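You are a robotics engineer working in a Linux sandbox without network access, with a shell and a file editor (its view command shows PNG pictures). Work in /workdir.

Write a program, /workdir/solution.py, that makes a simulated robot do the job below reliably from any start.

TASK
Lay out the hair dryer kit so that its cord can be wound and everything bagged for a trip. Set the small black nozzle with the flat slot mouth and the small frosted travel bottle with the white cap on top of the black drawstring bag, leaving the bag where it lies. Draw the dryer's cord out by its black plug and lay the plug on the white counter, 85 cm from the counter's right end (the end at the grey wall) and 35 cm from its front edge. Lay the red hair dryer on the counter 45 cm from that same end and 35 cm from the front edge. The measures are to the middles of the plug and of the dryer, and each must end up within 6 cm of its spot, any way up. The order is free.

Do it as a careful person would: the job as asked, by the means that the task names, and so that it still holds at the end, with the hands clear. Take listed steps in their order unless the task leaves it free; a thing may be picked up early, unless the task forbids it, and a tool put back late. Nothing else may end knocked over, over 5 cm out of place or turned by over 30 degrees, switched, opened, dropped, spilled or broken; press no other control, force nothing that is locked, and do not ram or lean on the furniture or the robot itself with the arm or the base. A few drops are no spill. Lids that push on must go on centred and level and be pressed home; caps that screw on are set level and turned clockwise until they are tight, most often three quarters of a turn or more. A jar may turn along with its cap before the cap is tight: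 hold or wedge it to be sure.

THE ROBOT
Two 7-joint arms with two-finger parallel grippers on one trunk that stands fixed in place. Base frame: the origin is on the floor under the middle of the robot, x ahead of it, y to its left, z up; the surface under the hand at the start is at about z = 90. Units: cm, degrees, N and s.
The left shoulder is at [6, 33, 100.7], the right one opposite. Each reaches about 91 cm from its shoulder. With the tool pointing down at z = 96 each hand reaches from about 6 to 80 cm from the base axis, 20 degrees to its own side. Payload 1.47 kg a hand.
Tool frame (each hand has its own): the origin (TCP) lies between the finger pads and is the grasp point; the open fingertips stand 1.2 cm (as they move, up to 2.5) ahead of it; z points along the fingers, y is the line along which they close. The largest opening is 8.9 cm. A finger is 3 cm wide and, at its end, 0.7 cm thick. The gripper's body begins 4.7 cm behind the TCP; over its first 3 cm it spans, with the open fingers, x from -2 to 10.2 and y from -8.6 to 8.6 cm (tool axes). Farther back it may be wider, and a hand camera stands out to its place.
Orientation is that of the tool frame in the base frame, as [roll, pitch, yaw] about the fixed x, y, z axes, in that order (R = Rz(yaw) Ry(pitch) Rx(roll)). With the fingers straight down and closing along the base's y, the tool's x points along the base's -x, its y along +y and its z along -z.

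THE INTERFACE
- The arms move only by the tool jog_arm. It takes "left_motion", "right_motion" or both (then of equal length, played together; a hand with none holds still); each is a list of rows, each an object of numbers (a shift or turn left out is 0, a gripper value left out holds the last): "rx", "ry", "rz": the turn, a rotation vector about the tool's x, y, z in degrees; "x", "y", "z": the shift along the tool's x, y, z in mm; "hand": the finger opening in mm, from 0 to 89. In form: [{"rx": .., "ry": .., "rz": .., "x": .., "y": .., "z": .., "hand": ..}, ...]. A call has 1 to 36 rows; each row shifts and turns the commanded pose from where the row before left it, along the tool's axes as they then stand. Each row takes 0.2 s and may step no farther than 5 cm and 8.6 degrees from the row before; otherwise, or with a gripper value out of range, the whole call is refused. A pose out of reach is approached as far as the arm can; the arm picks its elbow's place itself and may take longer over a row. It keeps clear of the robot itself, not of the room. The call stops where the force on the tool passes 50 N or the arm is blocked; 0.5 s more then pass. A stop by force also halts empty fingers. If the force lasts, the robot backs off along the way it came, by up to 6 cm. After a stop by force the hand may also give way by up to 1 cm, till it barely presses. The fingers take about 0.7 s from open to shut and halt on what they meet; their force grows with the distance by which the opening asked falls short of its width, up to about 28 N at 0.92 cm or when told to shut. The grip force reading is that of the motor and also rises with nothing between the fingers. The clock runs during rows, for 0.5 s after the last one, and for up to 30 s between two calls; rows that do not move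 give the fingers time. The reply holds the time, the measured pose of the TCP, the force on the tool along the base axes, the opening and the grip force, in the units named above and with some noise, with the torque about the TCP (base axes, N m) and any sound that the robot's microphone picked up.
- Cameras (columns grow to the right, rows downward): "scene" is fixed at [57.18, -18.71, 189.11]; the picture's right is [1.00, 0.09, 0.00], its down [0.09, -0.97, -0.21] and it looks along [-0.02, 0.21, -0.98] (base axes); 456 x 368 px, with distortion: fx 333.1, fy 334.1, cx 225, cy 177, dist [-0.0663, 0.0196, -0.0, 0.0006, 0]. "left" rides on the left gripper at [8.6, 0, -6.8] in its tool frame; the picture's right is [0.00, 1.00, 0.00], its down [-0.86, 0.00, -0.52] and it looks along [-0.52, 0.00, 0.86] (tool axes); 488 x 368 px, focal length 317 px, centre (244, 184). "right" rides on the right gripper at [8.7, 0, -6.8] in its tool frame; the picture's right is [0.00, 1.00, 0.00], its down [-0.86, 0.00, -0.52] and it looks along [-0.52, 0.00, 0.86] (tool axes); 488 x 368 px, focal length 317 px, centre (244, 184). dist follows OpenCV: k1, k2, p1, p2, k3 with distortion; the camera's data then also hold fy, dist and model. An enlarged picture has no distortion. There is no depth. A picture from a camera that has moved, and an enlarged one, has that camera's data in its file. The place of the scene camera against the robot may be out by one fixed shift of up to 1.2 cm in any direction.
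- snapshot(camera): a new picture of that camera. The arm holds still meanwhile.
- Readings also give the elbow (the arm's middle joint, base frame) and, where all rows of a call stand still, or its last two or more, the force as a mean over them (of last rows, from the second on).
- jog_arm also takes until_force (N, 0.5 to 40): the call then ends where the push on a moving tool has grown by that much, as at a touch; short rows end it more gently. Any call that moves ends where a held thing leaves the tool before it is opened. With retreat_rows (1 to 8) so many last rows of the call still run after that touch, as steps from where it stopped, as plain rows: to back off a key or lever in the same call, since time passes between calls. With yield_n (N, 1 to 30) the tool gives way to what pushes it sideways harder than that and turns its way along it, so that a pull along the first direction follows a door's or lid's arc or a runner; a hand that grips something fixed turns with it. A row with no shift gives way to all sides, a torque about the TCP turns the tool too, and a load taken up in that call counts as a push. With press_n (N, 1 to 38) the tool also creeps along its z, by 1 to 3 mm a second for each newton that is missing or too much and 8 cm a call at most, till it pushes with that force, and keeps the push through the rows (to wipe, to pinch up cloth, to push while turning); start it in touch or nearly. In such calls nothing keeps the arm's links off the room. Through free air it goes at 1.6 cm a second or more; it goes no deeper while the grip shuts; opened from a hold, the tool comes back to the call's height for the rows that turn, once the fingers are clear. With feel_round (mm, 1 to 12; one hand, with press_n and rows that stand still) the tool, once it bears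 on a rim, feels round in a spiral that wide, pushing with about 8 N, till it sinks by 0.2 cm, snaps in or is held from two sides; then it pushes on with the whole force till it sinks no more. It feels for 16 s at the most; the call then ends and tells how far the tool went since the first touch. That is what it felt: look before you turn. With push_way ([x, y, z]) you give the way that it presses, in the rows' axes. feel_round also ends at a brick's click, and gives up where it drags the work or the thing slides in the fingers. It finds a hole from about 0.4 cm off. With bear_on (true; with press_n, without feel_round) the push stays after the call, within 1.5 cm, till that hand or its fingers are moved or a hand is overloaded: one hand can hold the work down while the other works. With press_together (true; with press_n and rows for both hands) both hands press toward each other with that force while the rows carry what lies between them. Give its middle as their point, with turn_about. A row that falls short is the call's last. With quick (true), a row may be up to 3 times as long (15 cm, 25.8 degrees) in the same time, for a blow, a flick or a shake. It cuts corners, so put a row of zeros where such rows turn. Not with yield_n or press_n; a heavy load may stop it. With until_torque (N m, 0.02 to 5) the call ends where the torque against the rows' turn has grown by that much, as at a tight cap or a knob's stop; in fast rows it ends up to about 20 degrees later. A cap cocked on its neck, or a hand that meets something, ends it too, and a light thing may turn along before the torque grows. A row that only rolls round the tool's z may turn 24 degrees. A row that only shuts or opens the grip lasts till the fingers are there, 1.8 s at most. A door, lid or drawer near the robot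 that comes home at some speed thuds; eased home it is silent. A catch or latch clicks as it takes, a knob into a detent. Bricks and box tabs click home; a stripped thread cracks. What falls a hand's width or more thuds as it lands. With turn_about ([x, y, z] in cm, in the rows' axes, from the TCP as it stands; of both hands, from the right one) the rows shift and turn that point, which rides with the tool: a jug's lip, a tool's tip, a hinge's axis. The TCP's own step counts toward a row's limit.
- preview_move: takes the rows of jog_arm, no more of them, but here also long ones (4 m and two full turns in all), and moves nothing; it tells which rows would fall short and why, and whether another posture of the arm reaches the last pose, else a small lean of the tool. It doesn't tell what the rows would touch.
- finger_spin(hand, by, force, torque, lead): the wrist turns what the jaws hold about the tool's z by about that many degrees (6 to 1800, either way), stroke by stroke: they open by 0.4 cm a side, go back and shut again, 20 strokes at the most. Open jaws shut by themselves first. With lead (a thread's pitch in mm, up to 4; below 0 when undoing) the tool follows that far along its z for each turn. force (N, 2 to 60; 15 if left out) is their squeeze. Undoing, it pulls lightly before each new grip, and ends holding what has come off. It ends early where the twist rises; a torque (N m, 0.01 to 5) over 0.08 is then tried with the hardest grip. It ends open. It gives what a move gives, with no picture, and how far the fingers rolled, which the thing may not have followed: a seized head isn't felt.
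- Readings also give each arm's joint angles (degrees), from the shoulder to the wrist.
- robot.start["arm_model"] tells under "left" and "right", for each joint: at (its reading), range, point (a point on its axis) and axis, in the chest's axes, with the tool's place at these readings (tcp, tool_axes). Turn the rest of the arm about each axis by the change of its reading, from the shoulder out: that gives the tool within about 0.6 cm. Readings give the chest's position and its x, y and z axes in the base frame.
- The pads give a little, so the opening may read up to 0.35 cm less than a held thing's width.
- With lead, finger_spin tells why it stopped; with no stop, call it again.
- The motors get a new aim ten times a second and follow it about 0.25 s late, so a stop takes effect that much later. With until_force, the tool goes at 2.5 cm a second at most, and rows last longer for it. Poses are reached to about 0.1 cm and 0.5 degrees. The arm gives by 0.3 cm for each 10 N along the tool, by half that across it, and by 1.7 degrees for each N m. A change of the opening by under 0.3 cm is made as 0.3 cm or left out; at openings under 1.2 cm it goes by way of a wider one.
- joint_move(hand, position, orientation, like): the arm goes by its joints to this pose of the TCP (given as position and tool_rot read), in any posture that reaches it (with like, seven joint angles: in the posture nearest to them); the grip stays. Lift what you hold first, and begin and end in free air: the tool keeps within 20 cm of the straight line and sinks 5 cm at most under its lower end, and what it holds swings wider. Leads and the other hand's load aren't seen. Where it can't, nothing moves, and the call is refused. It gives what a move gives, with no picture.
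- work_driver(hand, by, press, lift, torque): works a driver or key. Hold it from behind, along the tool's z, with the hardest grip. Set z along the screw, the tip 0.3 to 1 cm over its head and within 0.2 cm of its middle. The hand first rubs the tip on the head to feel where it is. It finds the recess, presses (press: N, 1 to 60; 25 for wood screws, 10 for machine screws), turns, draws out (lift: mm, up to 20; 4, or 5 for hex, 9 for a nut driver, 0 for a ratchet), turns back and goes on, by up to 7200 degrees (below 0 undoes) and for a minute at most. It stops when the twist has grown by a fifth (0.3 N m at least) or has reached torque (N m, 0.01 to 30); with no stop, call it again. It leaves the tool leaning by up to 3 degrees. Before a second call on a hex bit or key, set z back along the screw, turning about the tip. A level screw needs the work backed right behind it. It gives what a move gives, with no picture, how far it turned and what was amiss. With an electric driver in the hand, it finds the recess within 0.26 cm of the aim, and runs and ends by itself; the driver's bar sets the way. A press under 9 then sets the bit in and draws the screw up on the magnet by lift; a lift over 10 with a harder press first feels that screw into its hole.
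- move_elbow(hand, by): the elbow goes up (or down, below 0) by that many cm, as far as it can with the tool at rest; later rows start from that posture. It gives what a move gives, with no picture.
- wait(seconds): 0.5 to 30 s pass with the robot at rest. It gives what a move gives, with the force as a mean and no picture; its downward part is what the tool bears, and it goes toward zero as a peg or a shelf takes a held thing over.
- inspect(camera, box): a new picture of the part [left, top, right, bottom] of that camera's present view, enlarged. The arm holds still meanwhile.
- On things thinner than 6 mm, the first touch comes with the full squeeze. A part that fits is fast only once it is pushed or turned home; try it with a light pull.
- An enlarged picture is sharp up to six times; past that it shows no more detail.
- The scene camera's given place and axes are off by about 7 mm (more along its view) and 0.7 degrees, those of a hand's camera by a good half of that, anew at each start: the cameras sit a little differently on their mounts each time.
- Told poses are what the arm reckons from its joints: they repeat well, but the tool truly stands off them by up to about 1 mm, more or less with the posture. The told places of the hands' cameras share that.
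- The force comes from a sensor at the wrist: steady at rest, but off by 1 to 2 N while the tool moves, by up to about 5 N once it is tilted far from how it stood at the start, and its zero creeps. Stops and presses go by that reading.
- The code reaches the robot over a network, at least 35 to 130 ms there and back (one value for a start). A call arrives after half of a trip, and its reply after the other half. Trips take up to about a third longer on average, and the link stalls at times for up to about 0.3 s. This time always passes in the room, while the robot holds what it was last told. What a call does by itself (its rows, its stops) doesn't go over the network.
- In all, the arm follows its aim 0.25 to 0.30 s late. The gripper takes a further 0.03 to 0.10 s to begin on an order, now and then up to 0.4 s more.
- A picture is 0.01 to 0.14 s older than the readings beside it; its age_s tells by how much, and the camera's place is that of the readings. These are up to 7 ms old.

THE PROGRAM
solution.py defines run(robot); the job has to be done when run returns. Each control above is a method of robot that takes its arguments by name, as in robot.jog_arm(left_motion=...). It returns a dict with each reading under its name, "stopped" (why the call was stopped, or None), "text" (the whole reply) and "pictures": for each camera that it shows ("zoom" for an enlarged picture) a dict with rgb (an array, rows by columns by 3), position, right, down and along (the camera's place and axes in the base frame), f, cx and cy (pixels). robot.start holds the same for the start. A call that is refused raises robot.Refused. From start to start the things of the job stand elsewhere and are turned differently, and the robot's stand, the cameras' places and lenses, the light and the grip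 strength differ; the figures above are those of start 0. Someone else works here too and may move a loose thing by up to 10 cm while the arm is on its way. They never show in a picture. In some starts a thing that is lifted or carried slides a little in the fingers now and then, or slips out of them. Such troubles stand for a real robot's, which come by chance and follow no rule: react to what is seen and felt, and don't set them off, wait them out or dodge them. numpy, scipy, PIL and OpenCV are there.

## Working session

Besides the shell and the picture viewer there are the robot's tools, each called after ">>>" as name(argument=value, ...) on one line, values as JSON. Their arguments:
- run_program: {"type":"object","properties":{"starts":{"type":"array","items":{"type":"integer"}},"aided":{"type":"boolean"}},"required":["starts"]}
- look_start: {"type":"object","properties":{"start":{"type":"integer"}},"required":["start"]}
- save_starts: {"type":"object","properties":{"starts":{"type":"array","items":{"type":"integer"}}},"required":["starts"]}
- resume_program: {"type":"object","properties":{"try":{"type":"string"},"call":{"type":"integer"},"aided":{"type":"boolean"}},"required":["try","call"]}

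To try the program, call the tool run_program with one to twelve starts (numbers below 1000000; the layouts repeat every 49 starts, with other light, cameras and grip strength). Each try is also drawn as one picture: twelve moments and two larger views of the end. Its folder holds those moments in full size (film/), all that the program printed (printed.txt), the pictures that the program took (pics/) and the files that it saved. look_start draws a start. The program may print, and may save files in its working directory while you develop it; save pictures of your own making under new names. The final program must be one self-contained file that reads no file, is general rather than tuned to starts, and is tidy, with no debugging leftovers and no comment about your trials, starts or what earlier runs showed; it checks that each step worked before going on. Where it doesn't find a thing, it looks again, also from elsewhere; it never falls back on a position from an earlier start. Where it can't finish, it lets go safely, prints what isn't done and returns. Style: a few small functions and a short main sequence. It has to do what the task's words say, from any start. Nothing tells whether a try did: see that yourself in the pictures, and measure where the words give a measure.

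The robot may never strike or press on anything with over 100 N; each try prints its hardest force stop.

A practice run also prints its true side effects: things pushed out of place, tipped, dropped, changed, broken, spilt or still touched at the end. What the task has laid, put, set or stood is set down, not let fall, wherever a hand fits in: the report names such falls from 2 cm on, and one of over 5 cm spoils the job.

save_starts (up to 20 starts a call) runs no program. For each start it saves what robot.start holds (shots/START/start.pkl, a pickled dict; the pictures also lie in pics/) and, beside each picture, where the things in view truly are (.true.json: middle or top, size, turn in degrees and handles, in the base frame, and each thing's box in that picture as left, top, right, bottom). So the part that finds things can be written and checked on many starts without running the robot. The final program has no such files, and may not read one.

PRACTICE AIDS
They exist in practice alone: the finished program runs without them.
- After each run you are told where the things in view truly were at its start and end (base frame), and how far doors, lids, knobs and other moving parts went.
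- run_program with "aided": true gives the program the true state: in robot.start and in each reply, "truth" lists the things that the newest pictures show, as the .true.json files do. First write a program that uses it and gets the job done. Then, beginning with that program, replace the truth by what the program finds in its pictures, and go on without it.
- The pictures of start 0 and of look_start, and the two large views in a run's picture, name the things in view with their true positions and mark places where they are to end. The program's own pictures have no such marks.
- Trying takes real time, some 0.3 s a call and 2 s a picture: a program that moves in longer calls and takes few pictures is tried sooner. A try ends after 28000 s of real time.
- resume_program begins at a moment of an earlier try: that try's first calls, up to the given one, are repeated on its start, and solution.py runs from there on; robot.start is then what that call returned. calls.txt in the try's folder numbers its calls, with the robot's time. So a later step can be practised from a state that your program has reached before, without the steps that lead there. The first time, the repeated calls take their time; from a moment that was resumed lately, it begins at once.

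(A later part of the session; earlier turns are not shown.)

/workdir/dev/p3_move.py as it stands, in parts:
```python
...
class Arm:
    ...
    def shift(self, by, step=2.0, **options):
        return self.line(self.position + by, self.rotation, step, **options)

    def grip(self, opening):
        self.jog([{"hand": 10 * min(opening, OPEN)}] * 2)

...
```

>>> resume_program(try="010_start32", call=68, aided=true)

```text
start 32: the program crashed; ended at 99 s after 1 calls; force stops 0; side effects: concentrator is still touched; picture: runs/011_start32/film.png
truly, at the start (base frame, cm): concentrator nozzle middle [64.1, 9.4, 92.8], turned -18.0 degrees; drawstring bag middle [85.2, 0.2, 91.2], its own corners [[73.8, 16.1, 90.1], [82.9, -11.5, 91.5], [85.8, -12.0, 92.0], [92.2, 15.0, 94.6]], 58% lying open; travel bottle middle [59.4, 20.3, 95.1], turned -34.0 degrees; hair dryer plug middle [37.6, 6.0, 90.9], turned 92.0 degrees; white counter top [59.0, 11.0, 90.0], turned -90.0 degrees; hair dryer middle [60.0, -23.6, 92.1], turned 130.0 degrees; hair dryer cord middle [44.1, -11.6, 90.5]; lid middle [59.4, 20.3, 99.8], turned -34.0 degrees; hair dryer switch middle [62.0, -20.1, 94.2], slid to 0.0 (shut 0.0, open 2.2)
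truly, at the end (base frame, cm): concentrator nozzle middle [80.9, 4.0, 95.3], turned -68.0 degrees; drawstring bag middle [85.2, 0.2, 91.2], its own corners [[73.8, 16.1, 90.2], [82.9, -11.5, 91.5], [85.8, -12.0, 92.0], [92.4, 15.0, 94.5]], 58% lying open; travel bottle middle [87.8, 3.8, 95.3], turned -44.0 degrees; hair dryer plug middle [37.6, 6.0, 90.9], turned 92.0 degrees; white counter top [59.0, 11.0, 90.0], turned -90.0 degrees; hair dryer middle [60.0, -23.6, 92.1], turned 130.0 degrees; lid middle [87.7, 3.8, 100.0], turned -44.0 degrees; drawstring middle [88.1, -24.9, 90.6]; hair dryer switch middle [62.0, -20.1, 94.2], slid to 0.0 (shut 0.0, open 2.2); drawstring middle [85.1, -26.2, 90.5]; hair dryer cord middle [44.1, -11.6, 90.5]
truly, parts that move: hair dryer switch slides from 0 (shut) to 22 (open) mm: 0 at the start, 0 to 0 on the way, 0 at the end
Traceback (most recent call last):
  File "solution.py", line 594, in run
    show("start")
    ~~~~^^^^^^^^^
  File "solution.py", line 593, in show
    print(tag, a.position[2], r["right_contact_force"], b["centre"], b["own_corners"][0], n.get("centre"), n.get("tilt"), T.get("travel bottle", {}).get("centre"))
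                              ~^^^^^^^^^^^^^^^^^^^^^^^
KeyError: 'right_contact_force'
```

```bash
cd /workdir; cat dev/build.sh; cat dev/p1_shapes.py dev/p2_see.py
```

```text
cd /workdir; cat dev/p1_shapes.py dev/p2_see.py dev/p3_move.py dev/p4_task.py > solution.py
if [ "$1" = log ]; then cat dev/p9_log.py >> solution.py; fi
if [ -n "$2" ]; then cat "$2" >> solution.py; fi
python3 -c "import ast;ast.parse(open('solution.py').read())"
"""Lay out a hair dryer kit: bottle and nozzle onto the bag, dryer and plug onto their spots.

Units are cm and degrees, in the robot's base frame. All seeing is done with the hand cameras.
"""
from collections import namedtuple
from itertools import product

import cv2
import numpy as np
from scipy.spatial.transform import Rotation

TOP = 90.0    # height of the counter
CELL = 0.15   # grid step of the views from above


def unit(angle):
    return np.array([np.cos(np.radians(angle)), np.sin(np.radians(angle))])


def bearing(vector):
    return np.degrees(np.arctan2(vector[1], vector[0]))


def wrap(angle):
    return (angle + 180) % 360 - 180


def turned(points, angle):
    """The points (2-D or 3-D) turned about the vertical."""
    size = np.shape(points)[-1]
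    return points @ Rotation.from_euler("z", angle, degrees=True).as_matrix()[:size, :size].T


# ---------------------------------------------------------------- the things

# One way that a thing can lie. Its origin is under its middle; the fingers close along its y.
# rings: cross-sections of its solids; level: height at which its outline is matched;
# period: turn after which it looks the same (0 if round); grip: where the TCP goes.
Shape = namedtuple("Shape", "thing rings level period grip width")
Place = namedtuple("Place", "shape xy heading score")


def solid(sections, pitch=0, yaw=0, shift=(0, 0, 0)):
    """Oval rings (height, half depth, half width) on an upright axis, then tipped and shifted."""
    c, s = unit(np.arange(0, 360, 15))
    rings = np.array([np.c_[a * c, b * s, np.full_like(c, z)] for z, a, b in sections])
    return rings @ Rotation.from_euler("yz", [pitch, yaw], degrees=True).as_matrix().T + shift


def dryer_shape(side):
    barrel = [(-7.8, 0.9), (-7, 2), (-5.5, 2.9), (-3, 3.35), (-1, 3.35), (1, 3), (3, 2.5), (5, 2.15), (9, 1.9)]
    handle = [(-3.5, 1.5, 1.8), (0, 1.5, 1.75), (4.4, 1.4, 1.35), (5.2, 0.8, 0.7)]
    rings = [solid([(z, r, r) for z, r in barrel], 90, 97 * side, (-4.9, -1.0 * side, 3.3)),
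             solid(handle, 98, 0, (1.8, -3.4 * side, 2.5))]
    return Shape("dryer", rings, 3.0, 360, (1.8, -3.4 * side, 3.4), 3.5)


BOTTLE = [(0, 2.1, 2.1), (8.2, 2.1, 2.1), (9, 1.85, 1.85), (10.6, 1.85, 1.85)]
NOZZLE = [(0.6, 2.3, 2.3), (1.4, 2.3, 2.3), (5.5, 0.8, 3.2)]
PLUG = [(-2, 0.9, 1.6), (-1.4, 0.9, 1.6), (-1.2, 0.8, 1.25), (1.2, 0.7, 1), (1.5, 0.6, 0.6), (3.3, 0.45, 0.45)]
SHAPES = {
    "bottle": [Shape("bottle", [solid(BOTTLE)], 10.6, 0, (-0.2, 0, 7.0), 4.15),
               Shape("bottle", [solid(BOTTLE, 90, 0, (-5.3, 0, 2.1))], 2.1, 360, (0, 0, 3.1), 4.15)],
    "nozzle": [Shape("nozzle", [solid(NOZZLE)], 3.0, 180, (0, 0, 4.5), 6.35)],
    "dryer": [dryer_shape(1), dryer_shape(-1)],
    "plug": [Shape("plug", [solid(PLUG, 90, 0, (0, 0, 0.9))], 0.9, 360, (-0.6, 0, 2.8), 3.35)],
}


def in_room(place, points):
    """Points of a thing's own frame in the base frame."""
    return turned(np.asarray(points, float), place.heading) + (*place.xy, TOP)


# ---------------------------------------------------------------- seeing

def slope(image, blur):
    """Gradient per cm of a view from above, as complex numbers."""
    smooth = cv2.GaussianBlur(image.astype(np.float32), (0, 0), blur / CELL)
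    return (np.gradient(smooth, axis=0) + 1j * np.gradient(smooth, axis=1)) / CELL


def correlate(image, kernel):
    """Real part of the correlation, wherever the kernel lies inside the image."""
    pair = [np.dstack([a.real, a.imag]).astype(np.float32) for a in (image, kernel)]
    return cv2.matchTemplate(*pair, cv2.TM_CCORR)


class View:
    """A hand camera's picture, with the bare counter scaled to white and the fingers left out."""

    def __init__(self, picture):
        self.eye = np.array(picture["position"])
        self.axes = np.array([picture["right"], picture["down"], picture["along"]])
        self.f, self.middle = picture["f"], np.array([picture["cx"], picture["cy"]])
        rgb = picture["rgb"].astype(np.float32)
        rows, columns = np.indices(rgb.shape[:2])
        self.free = (rows < 225) | (abs(columns - self.middle[0]) < 95)
        grey = rgb.mean(axis=2)
        low, high = np.percentile(grey[self.free], [70, 95])
        self.rgb = rgb / rgb[self.free & (grey >= low) & (grey <= high)].mean(axis=0)

    def from_above(self, centre, level, cells):
        """The picture laid on a level plane (rows along x, columns along y), and what of it is seen."""
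        steps = np.arange(-cells, cells + 1) * CELL
        points = np.stack(np.broadcast_arrays(centre[0] + steps[:, None], centre[1] + steps, TOP + level), axis=2)
        local = (points - self.eye) @ self.axes.T
        pixels = (self.middle + self.f * local[..., :2] / np.maximum(local[..., 2:], 1)).astype(np.float32)
        smooth = cv2.GaussianBlur(self.rgb, (0, 0), 0.4 * CELL * self.f / (self.eye[2] - TOP - level))
        image = cv2.remap(smooth, pixels, None, cv2.INTER_LINEAR, borderMode=cv2.BORDER_REPLICATE)
        seen = cv2.remap(self.free.astype(np.uint8), pixels, None, cv2.INTER_NEAREST)
        return image, cv2.erode(seen, np.ones((5, 5))) > 0

    def outline(self, place, cells):
        """How the thing would show in from_above: a filled mask. A round thing shows by its top."""
        mask = np.zeros((2 * cells + 1,) * 2, np.uint8)
        for rings in place.shape.rings:
            rays = in_room(place, rings) - self.eye
            flat = self.eye[:2] + rays[..., :2] * (TOP + place.shape.level - self.eye[2]) / rays[..., 2:]
            corners = np.rint(((flat - place.xy) / CELL + cells)[..., ::-1] * 16).astype(np.int32)
            for part in np.hstack([corners[:-1], corners[1:]]) if place.shape.period else corners[-1:]:
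                cv2.fillConvexPoly(mask, cv2.convexHull(np.ascontiguousarray(part)), 1, shift=4)
        return mask.astype(np.float32)


def colour_fit(image, thing):
    """How well each cell's colour suits the thing, from 0 to 1."""
    dark = np.clip((0.7 - image[..., 1]) / 0.2, 0, 1)
    red = np.clip((image[..., 0] - 1.3 * image[..., 1] - 0.02) / 0.06, 0, 1)
    pale = np.clip((image[..., 1] - 0.25) / 0.2, 0, 1)
    return {"bottle": pale, "dryer": np.maximum(red, 0.7 * dark)}.get(thing, dark * (1 - red))


def edge_field(image, seen, faint):
    """Edge directions, at most 1 long: towards the dark, or doubled and unsigned for faint edges."""
    if not faint:
        edges = -slope(np.log(image[..., 1] + 0.1), 0.13)
        return seen * edges / np.hypot(abs(edges), 0.6)
    fine = np.log(image + 0.15)
    fine -= cv2.GaussianBlur(fine, (0, 0), 0.6 / CELL)
    edges = (slope(fine, 0.11) ** 2).mean(axis=2)
    return seen * edges / (abs(edges) + 4 * np.median(abs(edges[seen])) + 1e-4)


def match(view, shape, centre, reach, headings, faint):
    """The best place for a shape within reach of centre; score 1 is a perfect outline and colour."""
    size = int((max(np.hypot(r[..., 0], r[..., 1]).max() for r in shape.rings) + 2) / CELL)
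    cells = int(reach / CELL)
    image, seen = view.from_above(centre, shape.level, cells + size)
    colour = colour_fit(image, shape.thing)
    best = Place(shape, centre, 0.0, 0.0)
    if (colour * seen > 0.8).sum() * CELL ** 2 < 4:
        return best
    edges = edge_field(image, seen, faint)
    for heading in headings:
        mask = view.outline(Place(shape, centre, heading, 0), size)
        rim = slope(mask, 0.13) ** (2 if faint else 1)
        scores = correlate(edges, rim / abs(rim).sum()) * correlate(colour, mask / mask.sum()) ** 2
        peak = np.unravel_index(scores.argmax(), scores.shape)
        if scores[peak] > best.score:
            best = Place(shape, centre + (np.array(peak) - cells) * CELL, heading, float(scores[peak]))
    return best


def locate(view, thing, centres, faint=False):
    """The best place for a thing in the squares of 16 cm round the centres."""
    faint = faint or thing == "bottle"
    rough = [match(view, shape, np.array(centre), 8, range(0, shape.period or 1, 12), faint)
             for shape in SHAPES[thing] for centre in centres]
    rough.sort(key=lambda p: -p.score)
    fine = [match(view, p.shape, p.xy, 1.2, p.heading + np.arange(-9, 10, 3), faint) for p in rough[:4]]
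    return max(fine, key=lambda p: p.score)


def find_corner(views, centre):
    """The counter's front right corner and its turn: the long straight edges on which the views agree."""
    cells = int(32 / CELL)
    fields = []
    for view in views:
        image, seen = view.from_above(centre, 0, cells)
        edges = (slope(np.log(image + 0.1), 0.2) ** 2).mean(axis=2)
        fields.append(seen * edges / (abs(edges) + 0.02))
    best = (0, None, None)
    for angle in np.arange(-12, 12.1, 0.5):
        straighten = cv2.getRotationMatrix2D((cells, cells), -angle, 1)
        across = [cv2.warpAffine((f * np.exp(-2j * np.radians(angle))).real, straighten, f.shape) for f in fields]
        front = np.min([np.maximum(a, 0).sum(axis=1) for a in across], axis=0) * CELL
        end = np.min([np.maximum(-a, 0).sum(axis=0) for a in across], axis=0) * CELL
        front, end = (cv2.GaussianBlur(p, (0, 0), 2).ravel() for p in (front, end))
        if min(front.max(), end.max()) > 10 and front.max() + end.max() > best[0]:
            offset = (np.array([front.argmax(), end.argmax()]) - cells) * CELL
            best = (front.max() + end.max(), centre + turned(offset, angle), angle)
    return best[1:]


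def find_bag(view, centre):
    """The outline of the largest broad black patch, if any, and whether all of it is in the picture."""
    cells = int(36 / CELL)
    image, seen = view.from_above(centre, 0.5, cells)
    black = (seen & (image.max(axis=2) < 0.3)).astype(np.uint8)
    disc = cv2.getStructuringElement(cv2.MORPH_ELLIPSE, (int(7 / CELL) | 1,) * 2)
    contours = cv2.findContours(cv2.morphologyEx(black, cv2.MORPH_OPEN, disc), cv2.RETR_EXTERNAL, cv2.CHAIN_APPROX_NONE)[0]
    contour = max(contours, key=cv2.contourArea, default=None)
    if contour is None or cv2.contourArea(contour) * CELL ** 2 < 120:
        return None, False
    cut = cv2.erode(seen.astype(np.uint8), np.ones((5, 5)))[contour[:, 0, 1], contour[:, 0, 0]] == 0
    outline = centre + (cv2.convexHull(contour)[:, 0, ::-1] - cells) * CELL
    return outline.astype(np.float32), cut.mean() < 0.03 and cv2.contourArea(contour) * CELL ** 2 > 250


def depth_inside(outline, xy):
    return cv2.pointPolygonTest(outline, tuple(map(float, xy)), True)
```

```bash
cd /workdir; cat dev/p3_move.py dev/p4_task.py
```

```text
# ---------------------------------------------------------------- moving

OPEN = 8.8       # widest opening
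SAFE_Z = 115.0   # the hand swings freely above this height
Pose = namedtuple("Pose", "position azimuth tilt")


def tool_axes(azimuth, tilt):
    """Fingers down but tilted towards the azimuth, closing level, with the camera on the upper side."""
    return Rotation.from_euler("xyz", [180, -tilt, azimuth], degrees=True).as_matrix()


def backed(pose, distance):
    """The pose drawn back along the fingers."""
    return pose._replace(position=pose.position - distance * tool_axes(*pose[1:])[:, 2])


def raised(pose, height):
    return pose._replace(position=pose.position + (0, 0, height))


class Arm:
    def __init__(self, robot, side):
        self.robot, self.side = robot, side
        self.sign = 1 if side == "left" else -1
        self.shoulder = np.array([6, 33 * self.sign, 100.7])
        self.parked = False
        self.read(robot.start)

    def read(self, reply):
        """Take in a reply; true if the call ran to its end."""
        self.position = np.array(reply[self.side + "_position"], float)
        self.rotation = Rotation.from_euler("xyz", reply[self.side + "_tool_rot"], degrees=True)
        self.opening = reply[self.side + "_opening"]
        return not reply["stopped"]

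    def jog(self, rows, **options):
        self.parked = False
        return all(self.read(self.robot.jog_arm(**{self.side + "_motion": rows[i:i + 36]}, **options))
                   for i in range(0, len(rows), 36))

    def line(self, position, rotation, step, **options):
        turn = (self.rotation.inv() * rotation).as_rotvec(degrees=True)
        shift = position - self.position
        count = int(max(np.linalg.norm(shift) / step, np.linalg.norm(turn) / min(2 * step + 1, 8))) + 1
        rows = []
        for i in range(count):
            axes = self.rotation * Rotation.from_rotvec(turn * i / count, degrees=True)
            values = np.r_[turn, 10 * axes.inv().apply(shift)] / count
            rows.append(dict(zip(("rx", "ry", "rz", "x", "y", "z"), values.tolist())))
        return self.jog(rows, **options)

    def move(self, pose, step=3.0, **options):
        """Go straight to the pose, by step cm a row; false if something stopped the hand."""
        return self.line(pose.position, Rotation.from_matrix(tool_axes(*pose[1:])), step, **options)

    def shift(self, by, step=2.0, **options):
        return self.line(self.position + by, self.rotation, step, **options)

    def grip(self, opening):
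        self.jog([{"hand": 10 * min(opening, OPEN)}] * 2)

    def travel(self, pose):
        """Take the empty hand up, over in a plain elbow-up posture, and down to the pose."""
        if self.position[2] < SAFE_Z - 1:
            self.shift((0, 0, SAFE_Z - self.position[2]), 3.0)
        if self.opening < OPEN - 0.3:
            self.grip(OPEN)
        over = raised(pose, max(0, SAFE_Z - pose.position[2]))
        way = bearing(pose.position - self.shoulder)
        posture = [-self.sign * way, -10, 0, 110, 0, 95 - pose.tilt, self.sign * wrap(pose.azimuth - way)]
        self.parked = False
        try:
            self.read(self.robot.joint_move(hand=self.side, position=over.position.tolist(),
                                            orientation=[180.0, -float(pose.tilt), float(wrap(pose.azimuth))],
                                            like=[float(angle) for angle in posture]))
        except self.robot.Refused:
            self.move(over)
        if np.linalg.norm(self.position - pose.position) > 0.5:
            self.move(pose)

    def look(self):
        return View(self.robot.snapshot(camera=self.side)["pictures"][self.side])

    def lookout(self, aim, height):
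        """The pose in which the camera looks at aim from about that height, as nearly from above as it can."""
        way, distance = bearing(aim - self.shoulder[:2]), np.linalg.norm(aim - self.shoulder[:2])
        out = np.clip(distance, 36, 92 - 0.6 * height)
        tilt = 31 + np.degrees(np.arctan2(distance - out, height))
        eye = np.r_[self.shoulder[:2] + out * unit(way), TOP + height]
        return Pose(eye - tool_axes(way, tilt) @ (8.6, 0, -6.8), way, tilt)

    def park(self):
        if not self.parked:
            self.travel(self.lookout(self.shoulder[:2] + (20, 4 * self.sign), 44))
            self.parked = True

    def strain(self, pose):
        """How ill a pose suits the arm: a little for a twisted wrist, much at the ends of its reach."""
        fingers = tool_axes(*pose[1:])[:, 2]
        wrist = pose.position - 24.7 * fingers - self.shoulder
        along = wrist @ fingers
        span = np.hypot(np.linalg.norm(wrist - along * fingers) - 7.6, along)
        twist = abs(wrap(pose.azimuth - bearing(pose.position - self.shoulder)))
        return 3 * max(0, span - 61) + max(0, 21 - span) + (twist / 70) ** 2 + max(0, twist - 140)


def clearance(pose, opening, points):
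    """The gap between the gripper, at that opening, and the nearest of the points."""
    x, y, z = ((points - pose.position) @ tool_axes(*pose[1:])).T
    half_width = opening / 2 + np.interp(z, [-4.7, -1.5, 2.5], [4.2, 1.5, 0.7])
    fingers = np.max([abs(x) - 1.5, abs(y) - half_width, z - 2.5], axis=0)
    body = np.max([-2 - x, x - 10.2, abs(y) - 8.6, z + 4.7], axis=0)
    return np.minimum(fingers, body).min(initial=99)


# ---------------------------------------------------------------- the job

SPOTS = {"dryer": (35, 45), "plug": (35, 85)}   # from the counter's front edge and from its right end
SURE = {"bottle": 0.38, "nozzle": 0.55, "dryer": 0.4, "plug": 0.6}   # least score of a sighting
LIFT = 2.5   # loads are carried this low, so that one that slips comes to no harm

# A way to hold a thing: the hand's azimuth is the thing's heading plus twist.
Hold = namedtuple("Hold", "arm tilt twist")


class Unfinished(Exception):
    pass


def hand_pose(hold, place):
    return Pose(in_room(place, place.shape.grip), place.heading + hold.twist, hold.tilt)


def radius(shape):
    return max(np.hypot(rings[..., 0], rings[..., 1]).max() for rings in shape.rings)


def tiles(centre, reach):
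    return [np.add(centre, offset) for offset in product(range(-reach, reach + 1, 16), repeat=2)]


class Job:
    def __init__(self, robot):
        self.robot = robot
        self.left, self.right = Arm(robot, "left"), Arm(robot, "right")
        self.places = {}   # where each thing was last seen or put
        self.corner = self.turn = self.bag = None

    # ---- finding

    def clear_for(self, arm):
        (self.right if arm is self.left else self.left).park()

    def look_at(self, aim, height=44):
        arm = self.left if aim[1] > -6 else self.right
        self.clear_for(arm)
        arm.travel(arm.lookout(np.array(aim, float), height))
        return arm.look()

    def on_counter(self, from_front, from_end):
        return self.corner + turned(np.array([from_front, from_end], float), self.turn)

    def sweep(self, first):
        """Aims for the camera that cover the work area twice over, the nearest to first coming first."""
        aims = [self.on_counter(*spot) for spot in product((14, 32, 50), (26, 48, 70, 92))]
        return sorted(aims, key=lambda aim: np.linalg.norm(aim - first))

    def survey_counter(self):
        views = [self.look_at((26, -37))]
        for aim in (38, -31), (20, -24), (50, -38):
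            views.append(self.look_at(aim))
            for other in views[:-1]:
                self.corner, self.turn = find_corner([other, views[-1]], np.array([30.0, -40.0]))
                if self.corner is not None:
                    return
        raise Unfinished("the counter's edges were not found")

    def survey_bag(self):
        for aim in self.sweep(self.on_counter(55, 62)):
            outline, whole = find_bag(self.look_at(aim), aim)
            if outline is not None and not whole:
                aim = outline.mean(axis=0)
                outline, whole = find_bag(self.look_at(aim, 48), aim)
            if whole:
                self.bag = outline
                return
        raise Unfinished("the bag was not found")

    def sight(self, view, thing, centres):
        """Where the view shows the thing, or None. On the black bag the nozzle has only faint edges."""
        place = locate(view, thing, centres)
        if place.score < SURE[thing] and thing == "nozzle":
            centres = [c for c in centres if depth_inside(self.bag, c) > 0]
            place = locate(view, thing, centres, faint=True) if centres else place
            return place if place.score > 0.3 and depth_inside(self.bag, place.xy) > 0 else None
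        return place if place.score >= SURE[thing] else None

    def look_closely(self, thing, xy):
        place = self.sight(self.look_at(xy, 32), thing, [xy])
        if place:
            self.places[thing] = place
        return place

    def find(self, thing, near):
        """Look where the thing last was, then all over the counter. A far sighting is checked from close by."""
        if thing in self.places:
            near = self.places[thing].xy
            place = self.look_closely(thing, near)
            if place:
                return place
        for aim in self.sweep(near):
            place = self.sight(self.look_at(aim), thing, tiles(aim, 16))
            place = place and self.look_closely(thing, place.xy)
            if place:
                return place
        self.places.pop(thing, None)
        return None

    # ---- planning

    def obstacles(self, thing):
        """Points all over the other things that stand up from the counter."""
        points = [in_room(place, np.linspace(rings[:-1], rings[1:], 4).reshape(-1, 3)[::2])
                  for name, place in self.places.items() if name not in (thing, "plug") for rings in place.shape.rings]
        return np.vstack(points + [np.zeros((1, 3))])

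    def in_place(self, place):
        thing = place.shape.thing
        if thing in SPOTS:
            return np.linalg.norm(place.xy - self.on_counter(*SPOTS[thing])) < 3.2
        return depth_inside(self.bag, place.xy) > 3.2

    def spot_on_bag(self, place):
        """The bottle goes behind the bag's middle and the nozzle before it, clear of the edges and each other."""
        moments = cv2.moments(self.bag)
        middle = np.array([moments["m10"], moments["m01"]]) / moments["m00"]
        wish = middle + turned(np.array([2.2 if place.shape.thing == "bottle" else -4.3, 1.0]), self.turn)
        points, room = self.obstacles(place.shape.thing)[:, :2], radius(place.shape) + 1.2

        def cost(xy):
            gaps = depth_inside(self.bag, xy), np.linalg.norm(points - xy, axis=1).min()
            return np.linalg.norm(xy - wish) + 5 * sum(max(0, room - gap) for gap in gaps)
        return min((wish + offset for offset in product(np.arange(-10, 10.1, 0.5), repeat=2)), key=cost)

    def goals(self, place):
        """The places to which the thing may go. Dryer and plug turn so that the cord is left slack."""
        thing = place.shape.thing
        if thing not in SPOTS:
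            spot = self.spot_on_bag(place)
            return [place._replace(xy=spot, heading=place.heading + turn) for turn in range(-170, 171, 10)]
        spot = self.on_counter(*SPOTS[thing])
        if thing == "dryer":
            turn = np.clip(wrap(bearing(self.on_counter(*SPOTS["plug"]) - spot) + 15 - place.heading), -45, 45)
        else:
            turn = np.clip(wrap(bearing(self.on_counter(*SPOTS["dryer"]) - spot) + 62 - place.heading), -120, 120)
        return [place._replace(xy=spot, heading=place.heading + turn)]

    def plan(self, place):
        """The hold and the goal that best suit the arm's reach and keep the gripper off the other things."""
        shape, goals, points = place.shape, self.goals(place), self.obstacles(place.shape.thing)

        def cost(hold, where, opening):
            pose = hand_pose(hold, where)
            return hold.arm.strain(pose) + 4 * max(0, 1.5 - clearance(pose, opening, points))

        options = []
        tilts = (0, 15) if shape.thing in SPOTS else (35, 45)
        twists = [0] if shape.thing == "dryer" else range(0, 360, 180 if shape.period else 15)
        for hold in map(Hold._make, product((self.left, self.right), tilts, twists)):
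            start = cost(hold, place, shape.width + 2.5) + hold.tilt / 15
            end, index = min((cost(hold, goal, shape.width + 1.4) + abs(goal.heading - place.heading) / 200, i)
                             for i, goal in enumerate(goals))
            options.append((start + end, hold, goals[index]))
        return min(options, key=lambda option: option[0])[1:]

    def route(self, hold, place, goal):
        """The stations of a low carry: round what stands in the way, or past the spot for the plug."""
        if place.shape.thing == "plug":
            return [goal._replace(xy=goal.xy + turned(np.array([-3.5, 16.0]), self.turn)), goal]
        points = self.obstacles(place.shape.thing)

        def cost(via):
            stations = np.array([[*p.xy, p.heading] for p in (place, via, goal)])
            total = np.linalg.norm(np.diff(stations[:, :2], axis=0), axis=1).sum()
            total += np.linalg.norm(via.xy - (place.xy + goal.xy) / 2) / 20
            for *xy, heading in np.linspace(stations[:-1], stations[1:], 12).reshape(-1, 3):
                pose = raised(hand_pose(hold, Place(place.shape, xy, heading, 0)), LIFT)
                gaps = (clearance(pose, place.shape.width, points),
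                        np.linalg.norm(points[:, :2] - xy, axis=1).min() - radius(place.shape))
                total += 3 * sum(max(0, 2 - gap) for gap in gaps) + hold.arm.strain(pose) / 3
            return total
        offsets = product(range(-15, 16, 5), repeat=2)
        return [min((goal._replace(xy=(place.xy + goal.xy) / 2 + offset) for offset in offsets), key=cost), goal]

    # ---- handling

    def close_in(self, place):
        """Bring the open hand up to the thing, looking at each stage; gives hold, place and goal, or None."""
        thing = place.shape.thing
        stages = (16, 11) if thing == "dryer" else (13, 6.5)
        for attempt in range(4):
            hold, goal = self.plan(place)
            self.clear_for(hold.arm)
            hold.arm.travel(backed(hand_pose(hold, place), stages[0]))
            for stage in stages:
                if stage != stages[0]:
                    hold.arm.move(backed(hand_pose(hold, place), stage), 2.0)
                before, place = place, self.sight(hold.arm.look(), thing, [place.xy])
                if place is None:
                    return None
                period = place.shape.period or 1
                change = (place.heading - before.heading + period / 2) % period - period / 2
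                place = self.places[thing] = place._replace(heading=before.heading + change)
                if place.shape is not before.shape or np.linalg.norm(place.xy - before.xy) > 1.5 or abs(change) > 20:
                    break
            else:
                return hold, place, goal
        return None

    def pick(self, hold, place):
        """Close on the thing and lift it; true if the fingers then hold something of its width."""
        arm, pose, width = hold.arm, hand_pose(hold, place), place.shape.width
        arm.grip(width + (1.9 if place.shape.thing == "plug" else 3.0))
        arm.move(backed(pose, 5.5), 2.0)
        arm.move(pose, 1.0, until_force=5)
        if np.linalg.norm(arm.position - pose.position) > 0.7:
            return False
        arm.grip(0)
        return abs(arm.opening - width) < 0.7 and arm.move(raised(pose, LIFT), 1.0) and abs(arm.opening - width) < 0.7

    def carry(self, hold, stations):
        arm = hold.arm
        return all(arm.move(raised(hand_pose(hold, station), LIFT), 2.0) and arm.opening > station.shape.width - 1
                   for station in stations)

    def set_down(self, arm, shape):
        """Lower whatever the hand holds till it bears, let go and draw back."""
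        if arm.opening > 0.5:
            drop = arm.position[2] - (TOP + shape.grip[2] - 0.4)
            arm.shift((0, 0, -max(drop, 0.1)), 0.4, until_force=6 if shape.thing == "dryer" else 3)
            arm.grip(max(arm.opening, shape.width) + 1.4)
        arm.shift(arm.rotation.apply((0, 0, -9)), 1.5)

    def bring(self, thing, near):
        """Get one thing to its goal. True once it has been seen there."""
        for attempt in range(9):
            place = self.find(thing, near)
            if place is None or self.in_place(place):
                return place is not None
            approach = self.close_in(place) if attempt < 8 else None
            if approach:
                hold, place, goal = approach
                if self.pick(hold, place):
                    self.carry(hold, self.route(hold, place, goal))
                    self.places[thing] = goal._replace(xy=goal.xy + (hold.arm.position - hand_pose(hold, goal).position)[:2])
                self.set_down(hold.arm, place.shape)
        return False


def run(robot):
    job = Job(robot)
    job.survey_counter()
    job.survey_bag()
    near = {"dryer": job.on_counter(35, 35), "nozzle": job.on_counter(32, 68), "bottle": job.on_counter(32, 72), "plug": job.on_counter(14, 62)}
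    for thing in ("dryer", "nozzle"):
        job.find(thing, near[thing])
    for turn in range(2):
        done = {thing: job.bring(thing, near[thing]) for thing in ("bottle", "nozzle", "dryer", "plug")}
        print(done)
    job.left.park()
    job.right.park()
```

```bash
cd /workdir; cat dev/p9_log.py dev/x1.py dev/cam.py dev/mont.py; ls runs | tail -20
```

```text
# ======== development logging ========
import json as _json, time as _time
_NAME = {'bottle': 'travel bottle', 'nozzle': 'concentrator nozzle', 'dryer': 'hair dryer', 'plug': 'hair dryer plug'}
_OFF = {'bottle': 0, 'nozzle': -90, 'dryer': -7, 'plug': -90}
_S = {'T': {}, 'last': {}, 't': 0, 'n': 0, 'log': []}
def _r(v): return np.round(np.array(v, float), 1).tolist()
class _Spy:
    def __init__(s, robot): s.r = robot; s.start = robot.start; s.Refused = robot.Refused
    def __getattr__(s, name):
        def call(**k):
            try: r = getattr(s.r, name)(**k)
            except s.r.Refused as e:
                print('!! refused', name, str(e)[:200]); raise
            _S['t'] = r.get('time_s', _S['t']); _S['n'] += 1
            if r['stopped'] and 'as was asked' not in r['stopped']: print('!! stop @%d' % _S['n'], r['stopped'][:150])
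            for line in r['text'].split('\n'):
                if 'sound' in line or 'short' in line or 'reach' in line: print('!! @%d' % _S['n'], line[:200])
            if name == 'snapshot':
                _S['T'] = {t['name']: t for t in r.get('truth', [])}
                _S['log'].append({'call': _S['n'], 'eye': list(map(float, r['pictures'][k['camera']]['position'])), 'truth': r.get('truth', [])})
                for th, n in _NAME.items():
                    t = _S['T'].get(n)
                    if t:
                        o = _S['last'].get(th)
                        if o is None or np.linalg.norm(np.subtract(o['centre'], t['centre'])) > 0.7 or abs(o['tilt'] - t['tilt']) > 5:
                            print('   true @%d' % _S['n'], th, t['centre'], t['yaw'], t['tilt']); _S['last'][th] = t
            return r
        return call
def _wrap(cls, name, show):
    f = getattr(cls, name)
    def g(self, *a, **k):
        out = f(self, *a, **k); show(self, out, *a, **k); return out
    setattr(cls, name, g)
_locate = locate
def locate(view, thing, centres, *a, **k):
    p = _locate(view, thing, centres, *a, **k); t = _S['T'].get(_NAME[thing]); per = p.shape.period or 1
    err = ' err %.1f dh %d' % (np.linalg.norm(p.xy - t['centre'][:2]), (p.heading - t['yaw'] - _OFF[thing] + per / 2) % per - per / 2) if t else ''
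    print('  see @%d h%d n%d' % (_S['n'], view.eye[2] - 90, len(centres)), thing, k or '', [s is p.shape for s in SHAPES[thing]].index(True), _r(p.xy), int(p.heading), 'score %.2f' % p.score + err)
    return p
_wrap(Job, 'survey_counter', lambda j, o: print('counter', _r(j.corner), j.turn))
_wrap(Job, 'survey_bag', lambda j, o: print('bag', _r(j.bag.min(0)), _r(j.bag.max(0)), int(cv2.contourArea(j.bag))))
_wrap(Job, 'plan', lambda j, o, p: print('plan', p.shape.thing, o[0].arm.side, 'tilt', o[0].tilt, 'az', int(wrap(p.heading + o[0].twist)), '->', _r(o[1].xy), int(wrap(o[1].heading + o[0].twist)),
      'strain %.1f %.1f' % tuple(o[0].arm.strain(hand_pose(o[0], q)) for q in (p, o[1])), 'clear %.1f %.1f' % tuple(clearance(hand_pose(o[0], q), p.shape.width + w, j.obstacles(p.shape.thing)) for q, w in ((p, 2.5), (o[1], 1.4)))))
_wrap(Job, 'pick', lambda j, o, h, p: print('pick @%d' % _S['n'], p.shape.thing, o, 'opening', h.arm.opening, _r(h.arm.position)))
def _carried(j, o, h, st, *a):
    print('carry @%d' % _S['n'], o, [_r(s.xy) for s in st], 'opening', h.arm.opening, _r(h.arm.position))
    if 'truth' in j.robot.start: h.arm.look()
_wrap(Job, 'carry', _carried)
_grip = Arm.grip
def _g(self, opening):
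    if 0.5 < self.opening < opening < OPEN: print('  release at', _r(self.position), 'from', self.opening)
    return _grip(self, opening)
Arm.grip = _g
_move = Arm.move
def _m(self, pose, *a, **k):
    ok = _move(self, pose, *a, **k); e = np.linalg.norm(self.position - pose.position)
    ang = np.degrees((self.rotation.inv() * Rotation.from_matrix(tool_axes(*pose[1:]))).magnitude())
    if e > 0.5 or ang > 2: print('!! short @%d' % _S['n'], self.side, _r(pose.position), int(pose.azimuth), int(pose.tilt), 'by %.1f cm %.1f deg' % (e, ang), k)
    return ok
Arm.move = _m
_run = run
def run(robot):
    t0 = _time.process_time()
    try: _run(_Spy(robot))
    finally:
        _json.dump(_S['log'], open('truthlog.json', 'w')); print('cpu %.0f s' % (_time.process_time() - t0))

def run(robot):
    a = Arm(robot, "right")
    def show(tag):
        r = robot.snapshot(camera="right"); T = {t["name"]: t for t in r["truth"]}
        b, n = T["drawstring bag"], T.get("concentrator nozzle", {})
        print(tag, a.position[2], r["right_contact_force"], b["centre"], b["own_corners"][0], n.get("centre"), n.get("tilt"), T.get("travel bottle", {}).get("centre"))
    show("start")
    for z in (95.9, 95.5, 95.2, 95.0, 94.85, 94.7):
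        a.shift((0, 0, z - a.position[2]), 0.4); show("down")
    robot.wait(seconds=2); show("wait")
    a.shift((0, 0, -0.5), 0.4, until_force=3); show("touch")
    robot.wait(seconds=2); show("wait")
    a.grip(7.7); show("open")
    a.shift(a.rotation.apply((0, 0, -9)), 1.5); show("back")
    robot.wait(seconds=5); show("wait")
import json, cv2, numpy as np
def load(png):
    p = json.load(open(png[:-4] + '.json'))
    for k in ('position', 'right', 'down', 'along'): p[k] = np.array(p[k])
    p['rgb'] = cv2.imread(png)[:, :, ::-1].copy()
    return p
def project(p, pts):
    d = np.asarray(pts, float) - p['position']
    z = d @ p['along']; x = d @ p['right'] / z; y = d @ p['down'] / z
    if 'dist' in p:
        k1, k2, p1, p2, k3 = p['dist']; r = x * x + y * y; g = 1 + k1 * r + k2 * r * r + k3 * r ** 3
        x, y = x * g + 2 * p1 * x * y + p2 * (r + 2 * x * x), y * g + p1 * (r + 2 * y * y) + 2 * p2 * x * y
    return np.stack([p['cx'] + p['f'] * x, p['cy'] + p.get('fy', p['f']) * y], -1)
def top(p, x0, x1, y0, y1, z, k, gamma=1):
    X, Y = np.meshgrid(np.arange(x1, x0, -1 / k), np.arange(y1, y0, -1 / k), indexing='ij')
    uv = project(p, np.stack([X, Y, X * 0 + z], -1)).astype('f4')
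    im = cv2.remap(p['rgb'], uv[..., 0], uv[..., 1], cv2.INTER_CUBIC)[:, :, ::-1]
    im = (255 * (im / 255) ** gamma).astype('u1').copy()
    for x in range(int(np.ceil(x0 / 5)) * 5, int(x1) + 1, 5):
        r = int((x1 - x) * k); im[min(r, len(im) - 1), ::3] = (0, 255, 0); cv2.putText(im, str(x), (0, r), 0, .4, (0, 255, 255))
    for y in range(int(np.ceil(y0 / 5)) * 5, int(y1) + 1, 5):
        c = int((y1 - y) * k); im[::3, min(c, im.shape[1] - 1)] = (0, 255, 0); cv2.putText(im, str(y), (c, 10), 0, .4, (0, 255, 255))
    return im
import sys,cv2,numpy as np
out=sys.argv[1]; cols=int(sys.argv[2]); ims=[]
for f in sys.argv[3:]:
    im=cv2.imread(f); im=cv2.resize(im,(488,368)) if im.shape[:2]!=(368,488) else im
    cv2.putText(im,'/'.join(f.split('/')[-3::2])[-34:],(4,16),0,0.5,(0,255,255),1); ims.append(im)
while len(ims)%cols: ims.append(ims[0]*0)
cv2.imwrite(out,np.vstack([np.hstack(ims[i:i+cols]) for i in range(0,len(ims),cols)]))
004_start0
005_start0
006_start6
007_start0
008_start0
009_start0
010_start1
010_start32
010_start43
011_start32
```

```bash
cd /workdir; cat > dev/x1.py <<'EOF'

def run(robot):
    a = Arm(robot, "right")
    def show(tag):
        f = robot.wait(seconds=0.5)["right_contact_force"]
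        r = robot.snapshot(camera="right"); T = {t["name"]: t for t in r["truth"]}
        b, n = T["drawstring bag"], T.get("concentrator nozzle", {})
        print(tag, a.position[2], f, b["centre"], b["own_corners"][0], n.get("centre"), n.get("tilt"), T.get("travel bottle", {}).get("centre"))
    show("start")
    for z in (95.9, 95.5, 95.2, 95.0, 94.85, 94.7):
        a.shift((0, 0, z - a.position[2]), 0.4); show("down")
    robot.wait(seconds=2); show("wait")
    a.shift((0, 0, -0.5), 0.4, until_force=3); show("touch")
    robot.wait(seconds=2); show("wait")
    a.grip(7.7); show("open")
    a.shift(a.rotation.apply((0, 0, -9)), 1.5); show("back")
    robot.wait(seconds=5); show("wait")
EOF
sh dev/build.sh no dev/x1.py; sed -n 60,80p runs/010_start32/calls.txt | cut -c1-200
```

```text
60 85.5 s snapshot
61 86.6 s jog_arm
62 87.5 s jog_arm
63 90.4 s jog_arm
64 92.3 s jog_arm
65 93.6 s jog_arm
66 96.7 s jog_arm
67 98.9 s jog_arm
68 99.1 s snapshot
69 101.7 s jog_arm
70 103.0 s jog_arm
71 105.2 s jog_arm
72 106.8 s jog_arm
73 108.1 s jog_arm
74 111.1 s joint_move
75 113.2 s joint_move
76 114.3 s jog_arm
77 114.5 s snapshot
78 115.7 s jog_arm
79 118.0 s joint_move
80 120.7 s joint_move
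```

>>> resume_program(try="010_start32", call=68, aided=true)

```text
start 32: the program ran to its end; ended at 137 s after 38 calls; force stops 0; side effects: none; picture: runs/012_start32/film.png
truly, at the start (base frame, cm): concentrator nozzle middle [64.1, 9.4, 92.8], turned -18.0 degrees; drawstring bag middle [85.2, 0.2, 91.2], its own corners [[73.8, 16.1, 90.1], [82.9, -11.5, 91.5], [85.8, -12.0, 92.0], [92.2, 15.0, 94.6]], 58% lying open; travel bottle middle [59.4, 20.3, 95.1], turned -34.0 degrees; hair dryer plug middle [37.6, 6.0, 90.9], turned 92.0 degrees; white counter top [59.0, 11.0, 90.0], turned -90.0 degrees; hair dryer middle [60.0, -23.6, 92.1], turned 130.0 degrees; hair dryer cord middle [44.1, -11.6, 90.5]; lid middle [59.4, 20.3, 99.8], turned -34.0 degrees; hair dryer switch middle [62.0, -20.1, 94.2], slid to 0.0 (shut 0.0, open 2.2)
truly, at the end (base frame, cm): concentrator nozzle middle [80.8, 4.0, 92.9], turned -67.0 degrees; drawstring bag middle [85.9, -0.7, 91.4], its own corners [[75.5, 9.2, 90.3], [83.0, -11.5, 91.5], [85.9, -12.0, 92.0], [91.7, 14.9, 94.1]], 48% lying open; travel bottle middle [88.1, 3.7, 95.3], turned -41.0 degrees; hair dryer plug middle [37.6, 6.0, 90.9], turned 92.0 degrees; white counter top [59.0, 11.0, 90.0], turned -90.0 degrees; hair dryer middle [60.0, -23.6, 92.1], turned 130.0 degrees; lid middle [88.3, 3.6, 100.0], turned -41.0 degrees; drawstring middle [88.2, -24.9, 90.6]; drawstring middle [85.1, -26.2, 90.5]; hair dryer cord middle [44.1, -11.6, 90.5]
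truly, parts that move: hair dryer switch slides from 0 (shut) to 22 (open) mm: 0 at the start, 0 to 0 on the way, 0 at the end
start 96.88 [0.0, 1.1, -0.7] [85.2, 0.2, 91.2] [73.8, 16.1, 90.2] [80.9, 4.0, 95.3] 1 [87.8, 3.8, 95.3]
down 96.0 [-0.1, 0.7, -0.8] [85.2, 0.2, 91.2] [73.8, 16.1, 90.2] [80.9, 4.0, 94.4] 1 [87.8, 3.8, 95.3]
down 95.49 [0.0, 0.7, -0.8] [85.2, 0.2, 91.2] [73.8, 16.1, 90.2] [80.9, 4.0, 93.9] 1 [87.8, 3.8, 95.3]
down 95.18 [0.0, 0.9, -0.6] [85.2, 0.2, 91.2] [73.8, 16.1, 90.2] [80.9, 4.0, 93.6] 1 [87.8, 3.8, 95.3]
down 95.04 [-0.1, 0.8, -0.6] [85.2, 0.2, 91.2] [73.8, 16.1, 90.2] [80.9, 4.0, 93.4] 1 [87.8, 3.8, 95.3]
down 94.81 [-0.1, 0.6, -0.6] [85.2, 0.2, 91.2] [73.8, 16.0, 90.2] [80.9, 4.0, 93.2] 1 [87.8, 3.8, 95.3]
down 94.77 [0.0, 0.7, -0.7] [85.2, 0.2, 91.2] [73.8, 16.0, 90.2] [80.9, 4.0, 93.1] 1 [87.8, 3.8, 95.3]
wait 94.77 [0.0, 0.6, -0.7] [85.2, 0.2, 91.2] [73.8, 16.0, 90.2] [80.9, 4.0, 93.1] 1 [87.8, 3.8, 95.3]
touch 94.59 [-0.1, 1.0, 0.3] [85.9, -0.6, 91.4] [75.8, 10.6, 90.4] [80.9, 4.0, 92.9] 1 [88.1, 3.7, 95.3]
wait 94.59 [-0.1, 1.1, 0.2] [85.9, -0.7, 91.4] [75.5, 9.1, 90.4] [80.9, 4.0, 92.9] 1 [88.2, 3.7, 95.4]
open 94.53 [0.2, 0.8, -0.6] [85.9, -0.7, 91.4] [75.5, 9.2, 90.3] [80.8, 4.0, 92.9] 0 [88.1, 3.7, 95.3]
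back 100.93 [0.1, 0.8, -0.8] [85.9, -0.7, 91.4] [75.5, 9.2, 90.3] [80.8, 4.0, 92.9] 0 [88.1, 3.7, 95.3]
wait 100.93 [0.1, 0.9, -0.7] [85.9, -0.7, 91.4] [75.5, 9.2, 90.3] [80.8, 4.0, 92.9] 0 [88.1, 3.7, 95.3]
```

```bash
cd /workdir; cat > dev/x1.py <<'EOF'

def run(robot):
    a = Arm(robot, "right")
    def show(tag):
        f = robot.wait(seconds=0.5)["right_contact_force"]
        r = robot.snapshot(camera="right"); T = {t["name"]: t for t in r["truth"]}
        b, n = T["drawstring bag"], T.get("concentrator nozzle", {})
        print(tag, a.position[2], f, b["centre"], b["own_corners"][0], n.get("centre"), n.get("tilt"), T.get("travel bottle", {}).get("centre"))
    show("start")
    for z in (95.0,):
        a.shift((0, 0, z - a.position[2]), 0.4); show("down")
    a.grip(7.7); show("open")
    a.shift(a.rotation.apply((0, 0, -9)), 1.5); show("back")
    robot.wait(seconds=5); show("wait")
    robot.wait(seconds=25); show("wait")
EOF
sh dev/build.sh no dev/x1.py
```

```text
(no output)
```

>>> resume_program(try="010_start32", call=68, aided=true)

```text
start 32: the program ran to its end; ended at 143 s after 17 calls; force stops 0; side effects: none; picture: runs/013_start32/film.png
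truly, at the start (base frame, cm): concentrator nozzle middle [64.1, 9.4, 92.8], turned -18.0 degrees; drawstring bag middle [85.2, 0.2, 91.2], its own corners [[73.8, 16.1, 90.1], [82.9, -11.5, 91.5], [85.8, -12.0, 92.0], [92.2, 15.0, 94.6]], 58% lying open; travel bottle middle [59.4, 20.3, 95.1], turned -34.0 degrees; hair dryer plug middle [37.6, 6.0, 90.9], turned 92.0 degrees; white counter top [59.0, 11.0, 90.0], turned -90.0 degrees; hair dryer middle [60.0, -23.6, 92.1], turned 130.0 degrees; hair dryer cord middle [44.1, -11.6, 90.5]; lid middle [59.4, 20.3, 99.8], turned -34.0 degrees; hair dryer switch middle [62.0, -20.1, 94.2], slid to 0.0 (shut 0.0, open 2.2)
truly, at the end (base frame, cm): concentrator nozzle middle [80.8, 4.0, 93.0], turned -68.0 degrees; drawstring bag middle [85.2, 0.2, 91.2], its own corners [[73.8, 16.0, 90.2], [82.9, -11.5, 91.5], [85.8, -12.0, 92.0], [92.4, 15.0, 94.5]], 58% lying open; travel bottle middle [87.8, 3.8, 95.3], turned -44.0 degrees; hair dryer plug middle [37.6, 6.0, 90.9], turned 92.0 degrees; white counter top [59.0, 11.0, 90.0], turned -90.0 degrees; hair dryer middle [60.0, -23.6, 92.1], turned 130.0 degrees; lid middle [87.7, 3.9, 100.0], turned -44.0 degrees; drawstring middle [88.1, -24.9, 90.6]; drawstring middle [85.1, -26.2, 90.5]; hair dryer cord middle [44.1, -11.6, 90.5]
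truly, parts that move: hair dryer switch slides from 0 (shut) to 22 (open) mm: 0 at the start, 0 to 0 on the way, 0 at the end
start 96.88 [0.0, 1.1, -0.7] [85.2, 0.2, 91.2] [73.8, 16.1, 90.2] [80.9, 4.0, 95.3] 1 [87.8, 3.8, 95.3]
down 95.09 [0.0, 0.8, -0.7] [85.2, 0.2, 91.2] [73.8, 16.1, 90.2] [80.9, 4.0, 93.5] 1 [87.8, 3.8, 95.3]
open 95.14 [0.0, 0.7, -0.6] [85.2, 0.2, 91.2] [73.8, 16.0, 90.2] [80.8, 4.0, 93.0] 2 [87.8, 3.8, 95.3]
back 101.41 [0.0, 0.9, -0.8] [85.2, 0.2, 91.2] [73.8, 16.0, 90.2] [80.8, 4.0, 93.0] 2 [87.8, 3.8, 95.3]
wait 101.41 [0.1, 0.7, -0.8] [85.2, 0.2, 91.2] [73.8, 16.0, 90.2] [80.8, 4.0, 93.0] 2 [87.8, 3.8, 95.3]
wait 101.41 [0.0, 0.9, -0.8] [85.2, 0.2, 91.2] [73.8, 16.0, 90.2] [80.8, 4.0, 93.0] 2 [87.8, 3.8, 95.3]
```

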